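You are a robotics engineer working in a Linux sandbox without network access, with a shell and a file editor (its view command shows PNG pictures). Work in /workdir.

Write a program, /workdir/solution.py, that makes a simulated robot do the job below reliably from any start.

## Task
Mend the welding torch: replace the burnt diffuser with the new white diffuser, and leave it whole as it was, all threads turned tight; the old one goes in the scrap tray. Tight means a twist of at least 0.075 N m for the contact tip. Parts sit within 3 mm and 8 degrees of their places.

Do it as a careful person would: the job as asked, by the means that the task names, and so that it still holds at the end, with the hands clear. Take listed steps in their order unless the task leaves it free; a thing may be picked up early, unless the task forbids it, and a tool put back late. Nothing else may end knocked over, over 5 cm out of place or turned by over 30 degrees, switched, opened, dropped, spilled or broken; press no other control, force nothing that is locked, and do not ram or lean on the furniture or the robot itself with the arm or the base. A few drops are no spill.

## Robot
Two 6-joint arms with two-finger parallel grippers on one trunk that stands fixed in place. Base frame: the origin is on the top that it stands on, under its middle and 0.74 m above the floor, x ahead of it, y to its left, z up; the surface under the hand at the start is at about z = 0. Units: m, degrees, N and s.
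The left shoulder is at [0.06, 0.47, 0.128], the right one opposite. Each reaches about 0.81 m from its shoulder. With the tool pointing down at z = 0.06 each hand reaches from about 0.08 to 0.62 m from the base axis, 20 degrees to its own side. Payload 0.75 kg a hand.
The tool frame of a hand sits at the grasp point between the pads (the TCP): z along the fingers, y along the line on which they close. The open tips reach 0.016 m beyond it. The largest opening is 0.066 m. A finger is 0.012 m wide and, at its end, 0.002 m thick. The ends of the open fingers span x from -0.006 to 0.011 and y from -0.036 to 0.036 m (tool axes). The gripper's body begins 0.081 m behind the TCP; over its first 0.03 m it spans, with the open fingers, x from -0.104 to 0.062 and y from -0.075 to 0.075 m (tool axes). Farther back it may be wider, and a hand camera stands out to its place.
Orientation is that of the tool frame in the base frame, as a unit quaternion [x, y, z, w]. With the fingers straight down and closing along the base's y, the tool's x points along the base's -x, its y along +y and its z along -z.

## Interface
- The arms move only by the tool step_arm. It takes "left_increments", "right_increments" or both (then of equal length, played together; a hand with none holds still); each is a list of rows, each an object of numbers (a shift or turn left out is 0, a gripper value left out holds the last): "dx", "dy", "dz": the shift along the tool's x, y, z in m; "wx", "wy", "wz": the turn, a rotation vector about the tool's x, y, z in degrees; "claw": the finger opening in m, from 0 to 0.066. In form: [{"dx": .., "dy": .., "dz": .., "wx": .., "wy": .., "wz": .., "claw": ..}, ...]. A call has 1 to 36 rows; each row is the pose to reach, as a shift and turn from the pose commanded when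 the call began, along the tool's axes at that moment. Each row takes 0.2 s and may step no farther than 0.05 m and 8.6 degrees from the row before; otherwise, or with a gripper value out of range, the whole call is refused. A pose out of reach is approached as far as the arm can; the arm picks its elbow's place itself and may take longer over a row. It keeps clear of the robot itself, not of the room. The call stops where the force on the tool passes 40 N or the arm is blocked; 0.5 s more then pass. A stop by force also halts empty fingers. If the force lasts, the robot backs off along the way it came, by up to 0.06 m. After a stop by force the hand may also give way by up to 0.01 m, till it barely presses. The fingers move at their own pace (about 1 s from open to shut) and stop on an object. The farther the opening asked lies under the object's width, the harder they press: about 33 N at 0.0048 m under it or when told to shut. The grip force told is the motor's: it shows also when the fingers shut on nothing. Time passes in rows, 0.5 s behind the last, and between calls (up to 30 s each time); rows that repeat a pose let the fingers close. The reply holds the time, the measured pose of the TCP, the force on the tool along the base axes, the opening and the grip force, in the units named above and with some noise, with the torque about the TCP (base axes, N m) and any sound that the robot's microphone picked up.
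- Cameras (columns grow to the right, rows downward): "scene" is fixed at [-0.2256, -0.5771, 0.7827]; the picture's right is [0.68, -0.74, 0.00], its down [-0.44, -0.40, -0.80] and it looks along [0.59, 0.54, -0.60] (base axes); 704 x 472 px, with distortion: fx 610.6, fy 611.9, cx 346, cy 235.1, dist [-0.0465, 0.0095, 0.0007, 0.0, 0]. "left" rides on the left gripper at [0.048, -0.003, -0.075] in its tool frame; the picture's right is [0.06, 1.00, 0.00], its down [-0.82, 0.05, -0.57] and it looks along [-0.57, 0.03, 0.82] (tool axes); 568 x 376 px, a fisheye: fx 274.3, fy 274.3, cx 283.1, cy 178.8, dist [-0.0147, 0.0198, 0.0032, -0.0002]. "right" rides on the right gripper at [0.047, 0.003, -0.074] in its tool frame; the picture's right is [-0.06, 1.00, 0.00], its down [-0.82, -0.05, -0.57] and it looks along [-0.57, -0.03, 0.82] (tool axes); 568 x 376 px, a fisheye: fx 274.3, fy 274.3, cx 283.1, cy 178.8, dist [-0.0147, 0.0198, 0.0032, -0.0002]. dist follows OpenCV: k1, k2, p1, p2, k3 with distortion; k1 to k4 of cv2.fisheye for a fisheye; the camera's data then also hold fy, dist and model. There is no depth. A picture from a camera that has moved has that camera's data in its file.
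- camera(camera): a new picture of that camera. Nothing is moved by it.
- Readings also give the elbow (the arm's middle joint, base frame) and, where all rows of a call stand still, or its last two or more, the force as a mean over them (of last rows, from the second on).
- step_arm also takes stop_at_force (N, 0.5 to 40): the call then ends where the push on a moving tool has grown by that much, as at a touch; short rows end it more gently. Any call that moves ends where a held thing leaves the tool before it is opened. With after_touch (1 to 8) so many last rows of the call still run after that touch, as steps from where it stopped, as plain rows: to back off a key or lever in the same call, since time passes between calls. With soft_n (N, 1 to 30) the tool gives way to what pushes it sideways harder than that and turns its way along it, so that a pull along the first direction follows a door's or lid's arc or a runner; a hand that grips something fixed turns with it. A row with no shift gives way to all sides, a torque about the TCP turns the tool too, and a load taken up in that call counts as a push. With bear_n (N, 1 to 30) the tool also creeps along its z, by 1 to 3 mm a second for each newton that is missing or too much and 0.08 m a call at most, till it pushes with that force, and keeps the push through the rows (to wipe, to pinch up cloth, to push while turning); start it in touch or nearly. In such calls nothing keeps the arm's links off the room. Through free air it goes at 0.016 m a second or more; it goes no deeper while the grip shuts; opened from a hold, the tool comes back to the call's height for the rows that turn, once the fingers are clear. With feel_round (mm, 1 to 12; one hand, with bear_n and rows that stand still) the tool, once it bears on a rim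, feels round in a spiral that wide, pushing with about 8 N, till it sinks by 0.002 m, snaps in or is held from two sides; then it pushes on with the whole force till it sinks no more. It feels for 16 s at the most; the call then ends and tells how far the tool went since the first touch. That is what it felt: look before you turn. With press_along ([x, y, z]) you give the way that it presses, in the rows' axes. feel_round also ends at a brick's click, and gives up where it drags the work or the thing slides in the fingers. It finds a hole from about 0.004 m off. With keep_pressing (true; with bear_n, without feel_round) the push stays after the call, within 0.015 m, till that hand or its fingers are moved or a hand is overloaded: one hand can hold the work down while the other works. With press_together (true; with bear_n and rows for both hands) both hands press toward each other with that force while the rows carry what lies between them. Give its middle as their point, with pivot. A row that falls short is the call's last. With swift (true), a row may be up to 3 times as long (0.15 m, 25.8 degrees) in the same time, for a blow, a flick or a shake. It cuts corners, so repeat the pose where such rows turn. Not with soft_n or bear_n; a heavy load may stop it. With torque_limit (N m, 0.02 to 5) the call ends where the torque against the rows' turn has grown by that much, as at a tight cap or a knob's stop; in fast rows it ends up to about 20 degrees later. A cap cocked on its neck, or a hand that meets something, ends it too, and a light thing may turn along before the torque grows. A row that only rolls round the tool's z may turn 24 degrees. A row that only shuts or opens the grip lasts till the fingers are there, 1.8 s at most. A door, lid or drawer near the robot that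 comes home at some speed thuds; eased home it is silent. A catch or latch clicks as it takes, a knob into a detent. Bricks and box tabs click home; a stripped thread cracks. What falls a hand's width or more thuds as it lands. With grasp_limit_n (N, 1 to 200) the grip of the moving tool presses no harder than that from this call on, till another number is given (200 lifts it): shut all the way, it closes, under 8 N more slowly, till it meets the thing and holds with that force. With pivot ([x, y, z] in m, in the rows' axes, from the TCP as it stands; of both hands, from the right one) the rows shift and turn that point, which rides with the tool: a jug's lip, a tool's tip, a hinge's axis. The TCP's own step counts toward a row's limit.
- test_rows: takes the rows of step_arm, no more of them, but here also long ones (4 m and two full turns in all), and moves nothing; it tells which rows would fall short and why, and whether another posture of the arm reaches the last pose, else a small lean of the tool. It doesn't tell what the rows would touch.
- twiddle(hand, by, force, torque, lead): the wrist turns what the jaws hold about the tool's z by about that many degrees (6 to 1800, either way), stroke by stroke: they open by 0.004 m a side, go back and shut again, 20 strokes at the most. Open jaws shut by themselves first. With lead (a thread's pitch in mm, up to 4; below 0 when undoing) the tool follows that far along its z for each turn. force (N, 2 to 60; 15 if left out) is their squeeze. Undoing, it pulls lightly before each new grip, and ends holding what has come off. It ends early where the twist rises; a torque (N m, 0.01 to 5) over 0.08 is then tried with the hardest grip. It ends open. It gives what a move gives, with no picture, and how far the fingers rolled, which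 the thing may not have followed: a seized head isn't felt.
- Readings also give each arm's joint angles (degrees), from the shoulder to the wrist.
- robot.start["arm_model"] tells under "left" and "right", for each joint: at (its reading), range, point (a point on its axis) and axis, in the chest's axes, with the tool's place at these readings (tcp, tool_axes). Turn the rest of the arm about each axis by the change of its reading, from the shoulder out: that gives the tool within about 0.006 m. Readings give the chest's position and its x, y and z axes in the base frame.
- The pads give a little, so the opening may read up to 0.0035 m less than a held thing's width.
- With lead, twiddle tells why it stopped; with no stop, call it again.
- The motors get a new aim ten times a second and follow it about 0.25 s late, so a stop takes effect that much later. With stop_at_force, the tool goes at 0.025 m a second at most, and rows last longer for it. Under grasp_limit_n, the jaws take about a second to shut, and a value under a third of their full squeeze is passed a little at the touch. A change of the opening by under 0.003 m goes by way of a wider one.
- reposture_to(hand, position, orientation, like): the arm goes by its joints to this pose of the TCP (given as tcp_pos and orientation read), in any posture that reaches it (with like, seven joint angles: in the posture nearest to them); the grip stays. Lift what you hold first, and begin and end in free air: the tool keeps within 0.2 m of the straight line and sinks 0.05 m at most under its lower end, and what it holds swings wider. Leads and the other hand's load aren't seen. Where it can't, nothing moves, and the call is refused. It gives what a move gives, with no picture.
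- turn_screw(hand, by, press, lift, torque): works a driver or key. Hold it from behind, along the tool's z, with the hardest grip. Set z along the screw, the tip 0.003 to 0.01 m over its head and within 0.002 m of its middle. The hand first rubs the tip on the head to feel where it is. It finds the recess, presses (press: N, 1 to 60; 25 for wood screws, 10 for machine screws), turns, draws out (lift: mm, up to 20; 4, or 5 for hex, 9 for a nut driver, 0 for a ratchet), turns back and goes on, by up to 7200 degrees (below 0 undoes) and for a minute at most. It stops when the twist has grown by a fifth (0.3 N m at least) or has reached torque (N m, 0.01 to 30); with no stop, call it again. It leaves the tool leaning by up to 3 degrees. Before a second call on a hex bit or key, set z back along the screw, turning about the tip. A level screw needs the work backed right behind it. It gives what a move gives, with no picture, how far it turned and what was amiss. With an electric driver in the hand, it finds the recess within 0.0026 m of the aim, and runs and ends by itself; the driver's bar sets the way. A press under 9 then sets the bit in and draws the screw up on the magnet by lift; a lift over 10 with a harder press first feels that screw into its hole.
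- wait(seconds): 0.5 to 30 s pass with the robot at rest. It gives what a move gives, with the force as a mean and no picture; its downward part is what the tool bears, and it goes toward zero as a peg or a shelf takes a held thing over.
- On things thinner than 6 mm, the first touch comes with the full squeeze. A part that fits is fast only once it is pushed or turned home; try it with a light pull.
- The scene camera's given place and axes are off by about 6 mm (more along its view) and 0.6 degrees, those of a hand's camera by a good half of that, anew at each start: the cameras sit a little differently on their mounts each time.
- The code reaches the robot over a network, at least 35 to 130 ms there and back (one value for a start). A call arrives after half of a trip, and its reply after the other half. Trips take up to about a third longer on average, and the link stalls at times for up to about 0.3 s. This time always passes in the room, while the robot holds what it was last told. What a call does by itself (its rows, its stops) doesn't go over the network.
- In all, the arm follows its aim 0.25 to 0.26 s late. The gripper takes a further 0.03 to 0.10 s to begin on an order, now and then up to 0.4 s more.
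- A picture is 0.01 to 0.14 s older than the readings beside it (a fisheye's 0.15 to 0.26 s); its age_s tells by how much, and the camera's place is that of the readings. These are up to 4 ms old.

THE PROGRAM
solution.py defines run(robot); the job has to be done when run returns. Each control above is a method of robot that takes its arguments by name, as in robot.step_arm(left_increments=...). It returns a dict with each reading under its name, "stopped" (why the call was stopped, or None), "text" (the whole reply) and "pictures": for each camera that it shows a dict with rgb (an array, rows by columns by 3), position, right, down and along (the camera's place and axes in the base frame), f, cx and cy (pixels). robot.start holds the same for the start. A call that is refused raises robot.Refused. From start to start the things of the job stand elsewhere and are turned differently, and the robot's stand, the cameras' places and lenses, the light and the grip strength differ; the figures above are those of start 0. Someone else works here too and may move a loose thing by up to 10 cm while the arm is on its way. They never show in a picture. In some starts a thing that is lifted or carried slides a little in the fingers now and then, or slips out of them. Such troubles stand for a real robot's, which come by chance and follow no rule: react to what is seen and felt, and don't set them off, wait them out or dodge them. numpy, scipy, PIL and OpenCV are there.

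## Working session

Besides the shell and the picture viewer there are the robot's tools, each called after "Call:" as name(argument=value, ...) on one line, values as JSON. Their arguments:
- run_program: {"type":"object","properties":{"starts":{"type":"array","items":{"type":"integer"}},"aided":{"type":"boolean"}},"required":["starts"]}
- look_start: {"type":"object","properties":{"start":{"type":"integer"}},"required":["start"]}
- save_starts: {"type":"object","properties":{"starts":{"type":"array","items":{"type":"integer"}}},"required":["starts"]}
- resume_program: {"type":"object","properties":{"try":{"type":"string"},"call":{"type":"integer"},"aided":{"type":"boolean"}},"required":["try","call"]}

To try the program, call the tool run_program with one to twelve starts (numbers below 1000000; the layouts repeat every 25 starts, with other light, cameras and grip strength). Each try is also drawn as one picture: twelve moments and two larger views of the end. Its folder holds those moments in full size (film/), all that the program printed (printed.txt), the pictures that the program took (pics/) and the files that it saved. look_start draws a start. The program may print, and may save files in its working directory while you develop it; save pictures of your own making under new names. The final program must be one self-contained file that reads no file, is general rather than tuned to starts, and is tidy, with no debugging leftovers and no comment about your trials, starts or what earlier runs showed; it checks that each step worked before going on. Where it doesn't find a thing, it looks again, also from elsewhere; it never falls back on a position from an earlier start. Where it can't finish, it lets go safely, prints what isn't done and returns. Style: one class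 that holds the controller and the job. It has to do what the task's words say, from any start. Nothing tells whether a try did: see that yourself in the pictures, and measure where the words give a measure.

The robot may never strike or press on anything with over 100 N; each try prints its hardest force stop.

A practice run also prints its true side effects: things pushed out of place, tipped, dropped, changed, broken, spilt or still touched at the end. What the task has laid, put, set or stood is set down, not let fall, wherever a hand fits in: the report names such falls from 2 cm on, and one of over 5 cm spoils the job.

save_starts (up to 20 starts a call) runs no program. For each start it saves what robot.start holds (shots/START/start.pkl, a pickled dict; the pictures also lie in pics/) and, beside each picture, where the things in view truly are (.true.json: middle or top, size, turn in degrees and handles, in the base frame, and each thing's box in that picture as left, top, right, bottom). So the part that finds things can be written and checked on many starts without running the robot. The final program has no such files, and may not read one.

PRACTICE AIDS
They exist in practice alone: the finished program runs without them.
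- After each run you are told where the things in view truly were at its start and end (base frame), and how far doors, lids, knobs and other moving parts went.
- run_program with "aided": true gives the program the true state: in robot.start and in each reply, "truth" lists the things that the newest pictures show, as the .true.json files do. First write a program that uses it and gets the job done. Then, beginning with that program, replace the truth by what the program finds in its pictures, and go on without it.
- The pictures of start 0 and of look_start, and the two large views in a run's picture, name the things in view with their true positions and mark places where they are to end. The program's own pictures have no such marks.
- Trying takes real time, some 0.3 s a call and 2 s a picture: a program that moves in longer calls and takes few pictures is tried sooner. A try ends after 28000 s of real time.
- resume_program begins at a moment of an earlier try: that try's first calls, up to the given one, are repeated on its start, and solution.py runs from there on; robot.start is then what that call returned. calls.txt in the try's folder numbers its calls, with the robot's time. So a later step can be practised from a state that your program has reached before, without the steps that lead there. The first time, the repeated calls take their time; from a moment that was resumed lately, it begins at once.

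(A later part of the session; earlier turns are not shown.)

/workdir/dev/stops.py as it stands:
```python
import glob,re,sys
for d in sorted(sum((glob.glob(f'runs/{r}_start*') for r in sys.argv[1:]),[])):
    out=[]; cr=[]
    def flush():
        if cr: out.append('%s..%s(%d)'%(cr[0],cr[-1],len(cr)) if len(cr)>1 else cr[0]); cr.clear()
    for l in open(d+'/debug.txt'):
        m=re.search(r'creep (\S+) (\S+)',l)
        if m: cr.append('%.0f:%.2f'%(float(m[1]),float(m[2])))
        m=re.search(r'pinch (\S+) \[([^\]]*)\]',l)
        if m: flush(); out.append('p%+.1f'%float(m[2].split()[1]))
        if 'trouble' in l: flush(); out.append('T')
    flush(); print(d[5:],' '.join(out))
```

```bash
cd /workdir && python3 dev/stops.py 043; grep -nE "trouble|MARK|TEXT|carry|travel|REFUSED|grip |rim " runs/043_start19/debug.txt | cut -c1-330
```

```text
043_start1 T p-0.3 p-0.2 p-0.3 p-0.1 p-0.4 p-0.3 187:0.36 p-0.2 p+0.2 110:0.20..117:0.31(5)
043_start12 p-1.0 p-0.4 p-0.4 p-0.4 p-0.4 p-0.5 p-0.4 p-0.4 134:0.28
043_start19 T T T T T T p-0.7 p-0.6 p-0.7 p-0.4 p-0.4 109:0.15..148:0.34(7) p-0.2 p-0.1 p-0.1 146:0.18..153:0.29(5) p+0.1 p-0.1 179:0.30 p+0.2 p-0.3 p+0.1 180:0.30 p-0.0 p+0.4 p+0.3 p+0.2 186:0.30 p+0.1 p+0.4 p+0.0 169:0.18..175:0.27(4) p+0.5 p+0.3 p-0.2 p+0.6 p+0.4 p-0.1 173:0.18..210:0.42(7)
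043_start5 p-0.6 p-0.7 p-0.3 p-0.3 p-0.4 p-0.4 p-0.2 p-0.5 p-0.3 210:0.23..212:0.25(2) p-0.0 p+0.1 86:0.18..94:0.36(5)
043_start7 p+0.2 p-0.4 p-0.4 p-0.1 210:0.22..214:0.31(3) p-0.5 p+0.2 p+0.0 p-0.3 p+0.0 90:0.05..135:0.39(7)
043_start9 p-0.5 p-0.5 p-0.7 p-0.6 p-0.8 p-0.7 p-0.8 p-0.5 p-1.0 p-0.3 p-0.5 117:0.05..148:0.38(7)
2:[2 2s] travel right 0 0 0.85 1.0 [  9. -33. 114.   0.  99.   9.]
3:[3 6s] travel left 0 0 0.85 1.0 [-10. -33. 114.  -0.  99. -10.]
4:[4 9s] travel left 0 0 0.85 1.0 [ 63.  19.  43.   0. 118.  63.]
28:[7 14s] travel left 0 0 0.85 1.0 [ 55.  28.  41.  -1. 113.  55.]
49:[10 18s] travel left 0 0 0.85 1.0 [  48.   15.   62.   -1.   95. -132.]
69:[13 27s] travel left 0 0 0.85 1.0 [-13. -33. 115.  -1. 100.  -9.]
70:[14 34s] travel right 0 0 0.85 1.0 [-73.  17.  54.   2.  90. -76.]
91:[17 40s] travel right 0 0 0.85 1.0 [-67.  24.  54.   3.  83. -62.]
110:[20 45s] travel right 0 0 0.85 1.0 [-58.  31.  40.  -0.  89. 126.]
130:[23 54s] MARK surveyed call 23 cpu 14
131:[23 54s] carry new diffuser left 15 1.25 [-120.   20.    0.]
132:[23 54s] travel right 0 0 0.85 1.0 [ 14. -33. 114.   1.  99.  14.]
133:[24 78s] travel left 0 0 0.85 1.0 [ 62.  -5. 127. -18.  54.  73.]
159:[37 96s] grip new diffuser 0.0184
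166:[43 103s] travel left 0 0 0.85 1.0 [ 65.  15. 106.   1.  46.  -6.]
199:[62 124s] MARK nozzle call 62 cpu 34
200:[62 124s] carry nozzle right 33 0.75 [ 101. -178.    0.]
201:[62 124s] travel left 1 0 0.85 1.0 [-12. -33. 114.  -1. 101.  -9.]
202:[63 137s] travel right 0 0 0.85 1.0 [-60.  30.  47.   1.  70.   4.]
227:[88 169s] grip nozzle 0.0263
236:[97 178s]   TEXT step_arm stopped in row 3 (right hand): the arm was blocked; the commanded pose is now the measured one ['stops so far: 1', 'stopped in row 3 (right hand): the arm was blocked; the commanded pose is now the measured one']
237:[98 179s]   TEXT reposture_to None ['stops so far: 1']
238:[99 180s]   TEXT reposture_to None ['stops so far: 1']
239:[99 181s] trouble the right arm was stopped
240:[100 181s]   TEXT wait None ['stops so far: 1']
241:[101 182s]   TEXT wait None ['stops so far: 1']
242:[102 183s]   TEXT step_arm None ['stops so far: 1']
243:[103 184s]   TEXT step_arm None ['heard: pop', 'stops so far: 1']
245:[104 185s]   TEXT step_arm None ['stops so far: 1']
247:[105 186s]   TEXT step_arm None ['stops so far: 1']
249:[106 187s]   TEXT step_arm None ['stops so far: 1']
251:[107 188s]   TEXT step_arm None ['stops so far: 1']
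253:[108 190s]   TEXT step_arm None ['stops so far: 1']
255:[109 191s]   TEXT step_arm None ['stops so far: 1']
257:[110 192s]   TEXT step_arm None ['stops so far: 1']
259:[111 193s]   TEXT step_arm None ['stops so far: 1']
261:[112 194s]   TEXT reposture_to None ['stops so far: 1']
262:[113 195s]   TEXT reposture_to None ['stops so far: 1']
263:[113 196s] travel right 1 0 0.85 1.0 [-41.  16.  97.   2.  33.   4.]
264:[114 196s]   TEXT step_arm None ['stops so far: 1']
265:[115 203s]   TEXT wait None ['stops so far: 1']
271:[117 204s]   TEXT step_arm None ['stops so far: 1']
273:[118 206s]   TEXT step_arm None ['stops so far: 1']
275:[119 207s]   TEXT step_arm None ['stops so far: 1']
277:[120 208s]   TEXT step_arm None ['stops so far: 1']
279:[121 209s]   TEXT step_arm None ['stops so far: 1']
281:[122 210s]   TEXT step_arm None ['stops so far: 1']
283:[123 212s]   TEXT step_arm None ['stops so far: 1']
285:[124 213s]   TEXT step_arm None ['stops so far: 1']
287:[125 214s]   TEXT step_arm None ['stops so far: 1']
289:[126 215s]   TEXT step_arm None ['stops so far: 1']
291:[127 216s]   TEXT step_arm None ['stops so far: 1']
293:[128 218s]   TEXT step_arm None ['stops so far: 1']
295:[129 219s]   TEXT step_arm None ['stops so far: 1']
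297:[130 220s]   TEXT step_arm None ['stops so far: 1']
299:[131 221s]   TEXT step_arm None ['stops so far: 1']
300:[132 222s]   TEXT step_arm None ['stops so far: 1']
301:[133 223s]   TEXT step_arm None ['stops so far: 1']
303:[134 224s]   TEXT step_arm None ['stops so far: 1']
305:[135 225s]   TEXT step_arm None ['stops so far: 1']
307:[136 226s]   TEXT step_arm None ['stops so far: 1']
309:[137 228s]   TEXT step_arm None ['stops so far: 1']
311:[138 229s]   TEXT wait None ['stops so far: 1']
323:[139 230s] MARK unscrew call 139 cpu 49
324:[139 230s] travel right 0 0 0.85 1.0 [ 14. -33. 114.   1.  99.  14.]
325:[140 230s]   TEXT step_arm None ['stops so far: 1']
326:[140 236s] travel left 0 0 0.85 1.0 [  54.   39.   32.   -1.  110. -125.]
327:[141 236s]   TEXT step_arm None ['stops so far: 1']
328:[142 241s]   TEXT wait None ['stops so far: 1']
332:[144 242s]   TEXT step_arm None ['stops so far: 1']
334:[145 244s]   TEXT step_arm None ['stops so far: 1']
336:[146 245s]   TEXT step_arm None ['stops so far: 1']
338:[147 246s]   TEXT step_arm None ['stops so far: 1']
340:[148 247s]   TEXT wait None ['stops so far: 1']
344:[150 248s]   TEXT step_arm None ['stops so far: 1']
346:[151 250s]   TEXT step_arm None ['stops so far: 1']
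348:[152 251s]   TEXT step_arm None ['stops so far: 1']
350:[153 252s]   TEXT step_arm None ['stops so far: 1']
352:[154 253s]   TEXT step_arm None ['stops so far: 1']
353:[154 254s] grip tip 0.014
354:[155 254s]   TEXT step_arm None ['stops so far: 1']
355:[156 256s]   TEXT step_arm None ['stops so far: 1']
356:[157 258s]   TEXT step_arm None ['stops so far: 1']
357:[158 259s]   TEXT step_arm None ['stops so far: 1']
358:[159 260s]   TEXT step_arm None ['stops so far: 1']
359:[160 261s]   TEXT step_arm None ['stops so far: 1']
361:[161 263s]   TEXT step_arm None ['stops so far: 1']
363:[162 264s]   TEXT step_arm None ['stops so far: 1']
364:[162 265s] grip tip 0.014
365:[163 265s]   TEXT step_arm None ['stops so far: 1']
366:[164 267s]   TEXT step_arm None ['stops so far: 1']
367:[165 269s]   TEXT step_arm None ['stops so far: 1']
368:[166 270s]   TEXT step_arm None ['stops so far: 1']
369:[167 271s]   TEXT step_arm None ['stops so far: 1']
370:[168 273s]   TEXT step_arm None ['stops so far: 1']
372:[169 275s]   TEXT step_arm None ['stops so far: 1']
374:[170 276s]   TEXT step_arm None ['stops so far: 1']
375:[170 277s] grip tip 0.014
376:[171 277s]   TEXT step_arm None ['stops so far: 1']
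377:[172 279s]   TEXT step_arm None ['stops so far: 1']
378:[173 281s]   TEXT step_arm None ['stops so far: 1']
379:[174 281s]   TEXT step_arm None ['stops so far: 1']
380:[175 283s]   TEXT step_arm None ['stops so far: 1']
381:[176 284s]   TEXT step_arm None ['stops so far: 1']
383:[177 286s]   TEXT step_arm None ['stops so far: 1']
385:[178 288s]   TEXT step_arm None ['stops so far: 1']
386:[178 288s] grip tip 0.014
387:[179 288s]   TEXT step_arm None ['stops so far: 1']
388:[180 290s]   TEXT step_arm None ['stops so far: 1']
389:[181 292s]   TEXT step_arm None ['stops so far: 1']
390:[182 293s]   TEXT step_arm None ['stops so far: 1']
391:[183 295s]   TEXT step_arm None ['stops so far: 1']
392:[184 296s]   TEXT step_arm None ['stops so far: 1']
394:[185 298s]   TEXT step_arm None ['stops so far: 1']
396:[186 299s]   TEXT step_arm None ['stops so far: 1']
397:[186 300s] grip tip 0.014
398:[187 300s]   TEXT step_arm None ['stops so far: 1']
399:[188 302s]   TEXT step_arm None ['stops so far: 1']
400:[189 304s]   TEXT step_arm None ['stops so far: 1']
401:[190 305s]   TEXT step_arm None ['stops so far: 1']
402:[191 306s]   TEXT step_arm None ['stops so far: 1']
403:[192 307s]   TEXT step_arm None ['stops so far: 1']
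405:[193 309s]   TEXT step_arm None ['stops so far: 1']
407:[194 310s]   TEXT step_arm None ['stops so far: 1']
408:[194 311s] grip tip 0.014
409:[195 311s]   TEXT step_arm None ['stops so far: 1']
410:[196 313s]   TEXT step_arm None ['stops so far: 1']
411:[197 315s]   TEXT step_arm None ['stops so far: 1']
412:[198 316s]   TEXT step_arm None ['stops so far: 1']
413:[199 318s]   TEXT step_arm None ['stops so far: 1']
414:[200 319s]   TEXT step_arm None ['stops so far: 1']
416:[201 321s]   TEXT step_arm None ['stops so far: 1']
418:[202 322s]   TEXT step_arm None ['stops so far: 1']
420:[203 323s]   TEXT step_arm None ['stops so far: 1']
421:[203 324s] grip tip 0.014
422:[204 324s]   TEXT step_arm None ['stops so far: 1']
423:[205 326s]   TEXT step_arm None ['stops so far: 1']
424:[206 328s]   TEXT step_arm None ['stops so far: 1']
426:[207 329s]   TEXT step_arm None ['stops so far: 1']
428:[208 330s]   TEXT step_arm None ['stops so far: 1']
430:[209 332s]   TEXT step_arm None ['stops so far: 1']
432:[209 333s] MARK old call 209 cpu 50
433:[209 333s] carry old diffuser right -25 0.81 [ -51. -240.    4.]
434:[209 333s] travel left 0 0 0.85 0.81 [-12. -33. 114.  -1. 101.  -9.]
435:[210 333s]   TEXT step_arm None ['stops so far: 1']
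436:[210 338s] travel right 0 0 0.85 1.0 [ -54.   41.   40.  -17.   82. -130.]
437:[211 338s]   TEXT step_arm None ['stops so far: 1']
438:[212 343s]   TEXT wait None ['stops so far: 1']
443:[214 344s]   TEXT step_arm None ['stops so far: 1']
445:[215 346s]   TEXT step_arm None ['stops so far: 1']
447:[216 347s]   TEXT step_arm None ['stops so far: 1']
449:[217 348s]   TEXT step_arm None ['stops so far: 1']
451:[218 349s]   TEXT step_arm None ['stops so far: 1']
453:[219 351s]   TEXT step_arm None ['stops so far: 1']
455:[220 352s]   TEXT wait None ['stops so far: 1']
460:[222 353s]   TEXT step_arm None ['stops so far: 1']
462:[223 354s]   TEXT step_arm None ['stops so far: 1']
463:[223 355s] grip old diffuser 0.0182
464:[224 355s]   TEXT step_arm None ['stops so far: 1']
466:[225 357s]   TEXT step_arm None ['stops so far: 1']
468:[226 358s]   TEXT step_arm None ['stops so far: 1']
470:[227 359s]   TEXT step_arm None ['stops so far: 1']
472:[228 360s]   TEXT step_arm None ['stops so far: 1']
474:[228 361s] travel right 0 0 0.85 1.0 [-52.   0.  86.   1.  94. -47.]
475:[229 361s]   TEXT step_arm None ['stops so far: 1']
476:[230 365s]   TEXT wait None ['stops so far: 1']
490:[231 366s] travel right 0 0 0.85 1.0 [-49.  28.  87.   2.  91.   6.]
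491:[232 366s]   TEXT step_arm None ['stops so far: 1']
492:[233 369s]   TEXT wait None ['stops so far: 1']
502:[235 370s]   TEXT step_arm None ['stops so far: 1']
504:[236 372s]   TEXT step_arm None ['stops so far: 1']
506:[237 373s]   TEXT step_arm None ['stops so far: 1']
508:[238 374s]   TEXT step_arm None ['stops so far: 1']
510:[239 376s]   TEXT step_arm None ['stops so far: 1']
512:[240 377s]   TEXT step_arm None ['stops so far: 1']
514:[241 378s]   TEXT step_arm None ['stops so far: 1']
516:[242 379s]   TEXT step_arm None ['stops so far: 1']
518:[243 380s]   TEXT step_arm None ['stops so far: 1']
520:[244 381s]   TEXT step_arm None ['stops so far: 1']
521:[245 382s]   TEXT step_arm None ['stops so far: 1']
522:[246 383s]   TEXT step_arm None ['stops so far: 1']
524:[247 384s]   TEXT step_arm None ['stops so far: 1']
526:[248 386s]   TEXT step_arm None ['stops so far: 1']
528:[249 387s]   TEXT wait None ['stops so far: 1']
539:[250 388s] travel right 0 0 0.85 1.0 [-52.   0.  86.   1.  94. -47.]
540:[251 388s]   TEXT step_arm None ['stops so far: 1']
541:[252 391s]   TEXT wait None ['stops so far: 1']
549:[253 392s] MARK new call 253 cpu 55
550:[253 392s] carry new diffuser right 25 0.62 [  0.   0. 125.]
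551:[253 392s] travel right 0 0 0.85 1.0 [-72.  32.  81.   2.  42.   2.]
552:[254 392s]   TEXT step_arm None ['stops so far: 1']
553:[255 396s]   TEXT wait None ['stops so far: 1']
569:[256 398s] travel right 0 1 0.85 0.98 [-75.  35.  75. -23.  56.  67.]
570:[257 398s]   TEXT step_arm None ['stops so far: 1']
571:[258 402s]   TEXT wait None ['stops so far: 1']
583:[260 403s]   TEXT step_arm None ['stops so far: 1']
585:[261 406s]   TEXT step_arm None ['stops so far: 1']
587:[262 407s]   TEXT step_arm None ['stops so far: 1']
590:[263 408s]   TEXT step_arm None ['stops so far: 1']
592:[264 409s]   TEXT step_arm None ['stops so far: 1']
594:[265 410s]   TEXT step_arm None ['stops so far: 1']
596:[266 412s]   TEXT step_arm None ['stops so far: 1']
598:[267 413s]   TEXT step_arm None ['stops so far: 1']
599:[267 414s] grip new diffuser 0.0184
600:[268 414s]   TEXT step_arm None ['stops so far: 1']
602:[269 415s]   TEXT step_arm None ['stops so far: 1']
604:[270 416s]   TEXT step_arm None ['stops so far: 1']
606:[271 418s]   TEXT step_arm None ['stops so far: 1']
608:[271 419s] travel right 0 1 0.85 1.0 [-67.  43.  36.  20.  84. -41.]
609:[272 419s]   TEXT step_arm None ['stops so far: 1']
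610:[273 424s]   TEXT wait None ['stops so far: 1']
620:[275 425s]   TEXT step_arm None ['stops so far: 1']
622:[276 426s]   TEXT step_arm None ['stops so far: 1']
624:[277 428s]   TEXT step_arm None ['stops so far: 1']
626:[278 429s]   TEXT step_arm None ['stops so far: 1']
628:[279 430s]   TEXT wait None ['stops so far: 1']
637:[281 431s]   TEXT step_arm None ['stops so far: 1']
639:[282 433s]   TEXT step_arm None ['stops so far: 1']
641:[283 434s]   TEXT step_arm None ['stops so far: 1']
643:[284 435s]   TEXT step_arm None ['stops so far: 1']
645:[285 436s]   TEXT step_arm None ['stops so far: 1']
647:[286 437s]   TEXT step_arm None ['stops so far: 1']
649:[287 438s]   TEXT step_arm None ['stops so far: 1']
651:[288 440s]   TEXT step_arm None ['stops so far: 1']
653:[289 441s]   TEXT step_arm None ['stops so far: 1']
655:[290 442s]   TEXT step_arm None ['stops so far: 1']
657:[291 443s]   TEXT step_arm None ['stops so far: 1']
659:[292 444s]   TEXT step_arm None ['stops so far: 1']
661:[293 446s]   TEXT step_arm None ['stops so far: 1']
663:[294 447s]   TEXT step_arm None ['stops so far: 1']
665:[295 448s]   TEXT step_arm None ['stops so far: 1']
667:[296 449s]   TEXT step_arm None ['stops so far: 1']
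669:[297 450s]   TEXT step_arm None ['stops so far: 1']
671:[298 452s]   TEXT step_arm None ['stops so far: 1']
672:[299 452s]   TEXT step_arm None ['stops so far: 1']
673:[300 453s]   TEXT step_arm None ['stops so far: 1']
675:[301 455s]   TEXT step_arm None ['stops so far: 1']
677:[302 456s]   TEXT wait None ['stops so far: 1']
698:[303 457s] MARK screw call 303 cpu 62
699:[303 457s] travel right 0 0 0.85 1.0 [ 14. -33. 114.   1.  99.  14.]
700:[304 457s]   TEXT step_arm None ['stops so far: 1']
701:[304 464s] travel left 0 0 0.85 1.0 [ 55.  40.  31.  -2. 111. 115.]
702:[305 464s]   TEXT step_arm None ['stops so far: 1']
703:[306 468s]   TEXT wait None ['stops so far: 1']
709:[308 470s]   TEXT step_arm None ['stops so far: 1']
711:[309 471s]   TEXT step_arm None ['stops so far: 1']
713:[310 472s]   TEXT step_arm None ['stops so far: 1']
715:[311 473s]   TEXT step_arm None ['stops so far: 1']
717:[312 474s]   TEXT step_arm None ['stops so far: 1']
719:[313 476s]   TEXT step_arm None ['stops so far: 1']
< truncated lines 257-761 >
...dest at 40 N']
1583:[776 1086s]   TEXT step_arm None ['stops so far: 4, the hardest at 40 N']
1585:[777 1087s]   TEXT step_arm None ['stops so far: 4, the hardest at 40 N']
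1587:[778 1088s]   TEXT step_arm None ['stops so far: 4, the hardest at 40 N']
1589:[779 1089s]   TEXT step_arm None ['stops so far: 4, the hardest at 40 N']
1591:[780 1090s]   TEXT step_arm None ['stops so far: 4, the hardest at 40 N']
1593:[781 1092s]   TEXT step_arm None ['stops so far: 4, the hardest at 40 N']
1596:[782 1093s]   TEXT step_arm None ['stops so far: 4, the hardest at 40 N']
1598:[783 1094s]   TEXT step_arm None ['stops so far: 4, the hardest at 40 N']
1600:[784 1095s]   TEXT step_arm None ['stops so far: 4, the hardest at 40 N']
1602:[785 1096s]   TEXT step_arm None ['stops so far: 4, the hardest at 40 N']
1605:[786 1097s]   TEXT step_arm None ['stops so far: 4, the hardest at 40 N']
1606:[787 1098s]   TEXT step_arm None ['stops so far: 4, the hardest at 40 N']
1608:[788 1099s]   TEXT step_arm None ['stops so far: 4, the hardest at 40 N']
1610:[789 1100s]   TEXT step_arm None ['stops so far: 4, the hardest at 40 N']
1613:[790 1101s]   TEXT step_arm None ['stops so far: 4, the hardest at 40 N']
1615:[791 1102s]   TEXT step_arm None ['stops so far: 4, the hardest at 40 N']
1616:[791 1104s] grip tip 0.014
1617:[792 1104s]   TEXT step_arm None ['stops so far: 4, the hardest at 40 N']
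1618:[793 1104s]   TEXT step_arm None ['stops so far: 4, the hardest at 40 N']
1619:[794 1106s]   TEXT step_arm None ['stops so far: 4, the hardest at 40 N']
1621:[795 1107s]   TEXT step_arm None ['stops so far: 4, the hardest at 40 N']
1623:[796 1108s]   TEXT step_arm None ['stops so far: 4, the hardest at 40 N']
1624:[796 1109s] grip tip 0.014
1625:[797 1109s]   TEXT step_arm None ['stops so far: 4, the hardest at 40 N']
1626:[798 1114s]   TEXT step_arm stopped in row 10 (left hand): the torque grew by the amount asked; the commanded pose is now the measured one ['stops so far: 4, the hardest at 40 N', 'stopped in row 10 (left hand): the torque grew by the amount asked; the commanded pose is now the measured one']
1627:[799 1117s]   TEXT reposture_to None ['stops so far: 4, the hardest at 40 N']
1628:[800 1118s]   TEXT reposture_to None ['stops so far: 4, the hardest at 40 N']
1630:[801 1118s]   TEXT step_arm None ['stops so far: 4, the hardest at 40 N']
1632:[802 1119s]   TEXT step_arm None ['stops so far: 4, the hardest at 40 N']
1634:[803 1120s]   TEXT step_arm None ['stops so far: 4, the hardest at 40 N']
1636:[804 1121s]   TEXT step_arm None ['stops so far: 4, the hardest at 40 N']
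1638:[805 1122s]   TEXT step_arm None ['stops so far: 4, the hardest at 40 N']
1639:[806 1122s]   TEXT step_arm None ['stops so far: 4, the hardest at 40 N']
1640:[807 1124s]   TEXT step_arm None ['stops so far: 4, the hardest at 40 N']
1642:[808 1126s]   TEXT step_arm None ['stops so far: 4, the hardest at 40 N']
1644:[809 1127s]   TEXT step_arm None ['stops so far: 4, the hardest at 40 N']
1645:[809 1128s] grip tip 0.0142
1646:[810 1128s]   TEXT step_arm None ['stops so far: 4, the hardest at 40 N']
1647:[811 1129s]   TEXT step_arm None ['stops so far: 4, the hardest at 40 N']
1648:[811 1130s] MARK centre call 811 cpu 69
1649:[812 1130s]   TEXT step_arm None ['stops so far: 4, the hardest at 40 N']
1650:[813 1132s]   TEXT step_arm None ['stops so far: 4, the hardest at 40 N']
1651:[814 1133s]   TEXT step_arm None ['stops so far: 4, the hardest at 40 N']
1652:[815 1134s]   TEXT step_arm None ['stops so far: 4, the hardest at 40 N']
1654:[816 1135s]   TEXT step_arm None ['stops so far: 4, the hardest at 40 N']
1657:[817 1136s]   TEXT step_arm None ['stops so far: 4, the hardest at 40 N']
1659:[818 1137s]   TEXT step_arm None ['stops so far: 4, the hardest at 40 N']
1661:[819 1138s]   TEXT step_arm None ['stops so far: 4, the hardest at 40 N']
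1664:[820 1139s]   TEXT step_arm None ['stops so far: 4, the hardest at 40 N']
1666:[821 1141s]   TEXT step_arm None ['stops so far: 4, the hardest at 40 N']
1669:[822 1142s]   TEXT step_arm None ['stops so far: 4, the hardest at 40 N']
1671:[823 1143s]   TEXT step_arm None ['stops so far: 4, the hardest at 40 N']
1673:[824 1144s]   TEXT step_arm None ['stops so far: 4, the hardest at 40 N']
1675:[825 1145s]   TEXT step_arm None ['stops so far: 4, the hardest at 40 N']
1677:[826 1146s]   TEXT step_arm None ['stops so far: 4, the hardest at 40 N']
1679:[827 1147s]   TEXT step_arm None ['stops so far: 4, the hardest at 40 N']
1681:[828 1148s]   TEXT step_arm None ['stops so far: 4, the hardest at 40 N']
1684:[829 1150s]   TEXT step_arm None ['stops so far: 4, the hardest at 40 N']
1685:[830 1151s]   TEXT step_arm None ['stops so far: 4, the hardest at 40 N']
1687:[831 1152s]   TEXT step_arm None ['stops so far: 4, the hardest at 40 N']
1690:[832 1153s]   TEXT step_arm None ['stops so far: 4, the hardest at 40 N']
1691:[832 1154s] grip tip 0.014
1692:[833 1154s]   TEXT step_arm None ['stops so far: 4, the hardest at 40 N']
1693:[834 1156s]   TEXT step_arm None ['stops so far: 4, the hardest at 40 N']
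1694:[835 1156s]   TEXT step_arm None ['stops so far: 4, the hardest at 40 N']
1695:[836 1158s]   TEXT step_arm None ['stops so far: 4, the hardest at 40 N']
1697:[837 1159s]   TEXT step_arm None ['stops so far: 4, the hardest at 40 N']
1700:[838 1160s]   TEXT step_arm None ['stops so far: 4, the hardest at 40 N']
1702:[839 1161s]   TEXT step_arm None ['stops so far: 4, the hardest at 40 N']
1704:[840 1163s]   TEXT step_arm None ['stops so far: 4, the hardest at 40 N']
1706:[841 1164s]   TEXT step_arm None ['stops so far: 4, the hardest at 40 N']
1708:[842 1165s]   TEXT step_arm None ['stops so far: 4, the hardest at 40 N']
1711:[843 1167s]   TEXT step_arm None ['stops so far: 4, the hardest at 40 N']
1713:[844 1168s]   TEXT step_arm None ['stops so far: 4, the hardest at 40 N']
1715:[845 1170s]   TEXT step_arm None ['stops so far: 4, the hardest at 40 N']
1718:[846 1171s]   TEXT step_arm None ['stops so far: 4, the hardest at 40 N']
1720:[847 1172s]   TEXT step_arm None ['stops so far: 4, the hardest at 40 N']
1723:[848 1173s]   TEXT step_arm None ['stops so far: 4, the hardest at 40 N']
1724:[849 1175s]   TEXT step_arm None ['stops so far: 4, the hardest at 40 N']
1726:[850 1176s]   TEXT step_arm None ['stops so far: 4, the hardest at 40 N']
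1729:[851 1177s]   TEXT step_arm None ['stops so far: 4, the hardest at 40 N']
1731:[852 1179s]   TEXT step_arm None ['stops so far: 4, the hardest at 40 N']
1733:[853 1180s]   TEXT step_arm None ['stops so far: 4, the hardest at 40 N']
1734:[853 1181s] grip tip 0.014
1735:[854 1181s]   TEXT step_arm None ['stops so far: 4, the hardest at 40 N']
1736:[855 1182s]   TEXT step_arm None ['stops so far: 4, the hardest at 40 N']
1737:[856 1183s]   TEXT step_arm None ['stops so far: 4, the hardest at 40 N']
1739:[857 1184s]   TEXT step_arm None ['stops so far: 4, the hardest at 40 N']
1741:[858 1186s]   TEXT step_arm None ['stops so far: 4, the hardest at 40 N']
1742:[858 1187s] grip tip 0.014
1743:[859 1187s]   TEXT step_arm None ['stops so far: 4, the hardest at 40 N']
1744:[860 1192s]   TEXT step_arm stopped in row 11 (left hand): the torque grew by the amount asked; the commanded pose is now the measured one ['stops so far: 4, the hardest at 40 N', 'stopped in row 11 (left hand): the torque grew by the amount asked; the commanded pose is now the measured one']
1745:[861 1195s]   TEXT reposture_to None ['stops so far: 4, the hardest at 40 N']
1746:[862 1196s]   TEXT reposture_to None ['stops so far: 4, the hardest at 40 N']
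1748:[863 1197s]   TEXT step_arm None ['stops so far: 4, the hardest at 40 N']
1750:[864 1197s]   TEXT step_arm None ['stops so far: 4, the hardest at 40 N']
1752:[865 1198s]   TEXT step_arm None ['stops so far: 4, the hardest at 40 N']
1754:[866 1199s]   TEXT step_arm None ['stops so far: 4, the hardest at 40 N']
1756:[867 1200s]   TEXT step_arm None ['stops so far: 4, the hardest at 40 N']
1758:[868 1200s]   TEXT step_arm None ['stops so far: 4, the hardest at 40 N']
1760:[869 1201s]   TEXT step_arm stopped in row 7 (left hand): the torque grew by the amount asked; the commanded pose is now the measured one ['stops so far: 4, the hardest at 40 N', 'stopped in row 7 (left hand): the torque grew by the amount asked; the commanded pose is now the measured one']
1761:[870 1203s]   TEXT reposture_to None ['stops so far: 4, the hardest at 40 N']
1762:[871 1204s]   TEXT reposture_to None ['stops so far: 4, the hardest at 40 N']
1764:[872 1205s]   TEXT step_arm None ['stops so far: 4, the hardest at 40 N']
1766:[873 1205s]   TEXT step_arm None ['stops so far: 4, the hardest at 40 N']
1767:[874 1206s]   TEXT step_arm None ['stops so far: 4, the hardest at 40 N']
1768:[875 1207s]   TEXT step_arm None ['stops so far: 4, the hardest at 40 N']
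1770:[876 1208s]   TEXT step_arm None ['stops so far: 4, the hardest at 40 N']
1772:[877 1210s]   TEXT step_arm None ['stops so far: 4, the hardest at 40 N']
1774:[878 1211s]   TEXT step_arm None ['stops so far: 4, the hardest at 40 N']
1776:[878 1212s] MARK close call 878 cpu 69
1777:[878 1212s] carry nozzle right 33 0.94 [  0.   0. 103.]
1778:[878 1212s] travel left 0 0 0.85 1.0 [-12. -33. 114.  -1. 101.  -9.]
1779:[879 1212s]   TEXT step_arm None ['stops so far: 4, the hardest at 40 N']
1780:[879 1219s] travel right 0 0 0.85 0.77 [-41.  17.  96.   1.  34.   4.]
1781:[880 1219s]   TEXT step_arm None ['stops so far: 4, the hardest at 40 N']
1782:[881 1223s]   TEXT wait None ['stops so far: 4, the hardest at 40 N']
1795:[883 1224s]   TEXT step_arm None ['stops so far: 4, the hardest at 40 N']
1797:[884 1227s]   TEXT step_arm None ['stops so far: 4, the hardest at 40 N']
1799:[885 1228s]   TEXT step_arm None ['stops so far: 4, the hardest at 40 N']
1801:[886 1229s]   TEXT step_arm None ['stops so far: 4, the hardest at 40 N']
1803:[887 1230s]   TEXT step_arm None ['stops so far: 4, the hardest at 40 N']
1805:[888 1231s]   TEXT step_arm None ['stops so far: 4, the hardest at 40 N']
1808:[889 1233s]   TEXT step_arm None ['stops so far: 4, the hardest at 40 N']
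1810:[890 1234s]   TEXT step_arm None ['stops so far: 4, the hardest at 40 N']
1811:[890 1235s] grip nozzle 0.0263
1812:[891 1235s]   TEXT step_arm None ['stops so far: 4, the hardest at 40 N']
1814:[892 1236s]   TEXT step_arm None ['stops so far: 4, the hardest at 40 N']
1816:[893 1237s]   TEXT step_arm None ['stops so far: 4, the hardest at 40 N']
1818:[894 1238s]   TEXT step_arm None ['stops so far: 4, the hardest at 40 N']
1820:[895 1240s]   TEXT step_arm None ['stops so far: 4, the hardest at 40 N']
1822:[896 1241s]   TEXT step_arm None ['stops so far: 4, the hardest at 40 N']
1824:[897 1242s]   TEXT step_arm None ['stops so far: 4, the hardest at 40 N']
1826:[897 1243s] travel right 0 1 0.85 1.0 [-67.  36.  35.  20.  81. -30.]
1827:[898 1243s]   TEXT step_arm None ['stops so far: 4, the hardest at 40 N']
1828:[899 1246s]   TEXT wait None ['stops so far: 4, the hardest at 40 N']
1843:[901 1247s]   TEXT step_arm None ['stops so far: 4, the hardest at 40 N']
1845:[902 1250s]   TEXT step_arm None ['stops so far: 4, the hardest at 40 N']
1847:[903 1251s]   TEXT step_arm None ['stops so far: 4, the hardest at 40 N']
1849:[904 1252s]   TEXT step_arm None ['stops so far: 4, the hardest at 40 N']
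1851:[905 1253s]   TEXT step_arm None ['stops so far: 4, the hardest at 40 N']
1853:[906 1254s]   TEXT step_arm None ['stops so far: 4, the hardest at 40 N']
1855:[907 1256s]   TEXT step_arm None ['stops so far: 4, the hardest at 40 N']
1856:[908 1257s]   TEXT step_arm None ['stops so far: 4, the hardest at 40 N']
1858:[909 1258s]   TEXT step_arm None ['stops so far: 4, the hardest at 40 N']
1860:[910 1259s]   TEXT step_arm None ['stops so far: 4, the hardest at 40 N']
1862:[911 1260s]   TEXT step_arm None ['stops so far: 4, the hardest at 40 N']
1864:[912 1262s]   TEXT wait None ['stops so far: 4, the hardest at 40 N']
1879:[914 1262s]   TEXT step_arm None ['stops so far: 4, the hardest at 40 N']
1881:[915 1265s]   TEXT step_arm None ['stops so far: 4, the hardest at 40 N']
1883:[916 1266s]   TEXT step_arm None ['stops so far: 4, the hardest at 40 N']
1885:[917 1267s]   TEXT step_arm None ['stops so far: 4, the hardest at 40 N']
1887:[918 1268s]   TEXT step_arm None ['stops so far: 4, the hardest at 40 N']
1889:[919 1270s]   TEXT step_arm None ['stops so far: 4, the hardest at 40 N']
1891:[920 1271s]   TEXT step_arm None ['stops so far: 4, the hardest at 40 N']
1892:[921 1272s]   TEXT step_arm None ['stops so far: 4, the hardest at 40 N']
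1894:[922 1273s]   TEXT step_arm None ['stops so far: 4, the hardest at 40 N']
1896:[923 1274s]   TEXT step_arm None ['stops so far: 4, the hardest at 40 N']
1898:[924 1275s]   TEXT step_arm None ['stops so far: 4, the hardest at 40 N']
1900:[925 1277s]   TEXT step_arm None ['stops so far: 4, the hardest at 40 N']
1902:[926 1278s]   TEXT step_arm None ['stops so far: 4, the hardest at 40 N']
1904:[927 1279s]   TEXT step_arm None ['stops so far: 4, the hardest at 40 N']
1906:[928 1280s]   TEXT step_arm None ['stops so far: 4, the hardest at 40 N']
1908:[929 1281s]   TEXT step_arm None ['stops so far: 4, the hardest at 40 N']
1910:[930 1282s]   TEXT step_arm None ['stops so far: 4, the hardest at 40 N']
1912:[931 1284s]   TEXT step_arm None ['stops so far: 4, the hardest at 40 N']
1914:[932 1285s]   TEXT step_arm None ['stops so far: 4, the hardest at 40 N']
1916:[933 1286s]   TEXT step_arm None ['stops so far: 4, the hardest at 40 N']
1918:[934 1287s]   TEXT step_arm None ['stops so far: 4, the hardest at 40 N']
1920:[935 1288s]   TEXT step_arm None ['stops so far: 4, the hardest at 40 N']
1922:[936 1290s]   TEXT step_arm None ['stops so far: 4, the hardest at 40 N']
1924:[937 1291s]   TEXT step_arm None ['stops so far: 4, the hardest at 40 N']
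1926:[938 1292s]   TEXT step_arm None ['stops so far: 4, the hardest at 40 N']
1928:[939 1293s]   TEXT step_arm None ['stops so far: 4, the hardest at 40 N']
1930:[940 1294s]   TEXT step_arm None ['stops so far: 4, the hardest at 40 N']
1932:[941 1296s]   TEXT step_arm None ['heard: snap', 'stops so far: 4, the hardest at 40 N']
1934:[942 1297s]   TEXT step_arm None ['stops so far: 4, the hardest at 40 N']
1935:[943 1297s]   TEXT step_arm None ['stops so far: 4, the hardest at 40 N']
1936:[944 1298s]   TEXT step_arm None ['stops so far: 4, the hardest at 40 N']
1938:[945 1300s]   TEXT step_arm None ['stops so far: 4, the hardest at 40 N']
1940:[946 1301s]   TEXT step_arm None ['stops so far: 4, the hardest at 40 N']
1942:[947 1302s]   TEXT step_arm None ['stops so far: 4, the hardest at 40 N']
1944:[948 1303s]   TEXT step_arm None ['stops so far: 4, the hardest at 40 N']
1946:[949 1304s]   TEXT wait None ['stops so far: 4, the hardest at 40 N']
1966:[950 1305s] travel right 0 0 0.85 0.74 [ 14. -33. 114.   1. 100.  14.]
1967:[951 1305s]   TEXT step_arm None ['stops so far: 4, the hardest at 40 N']
```

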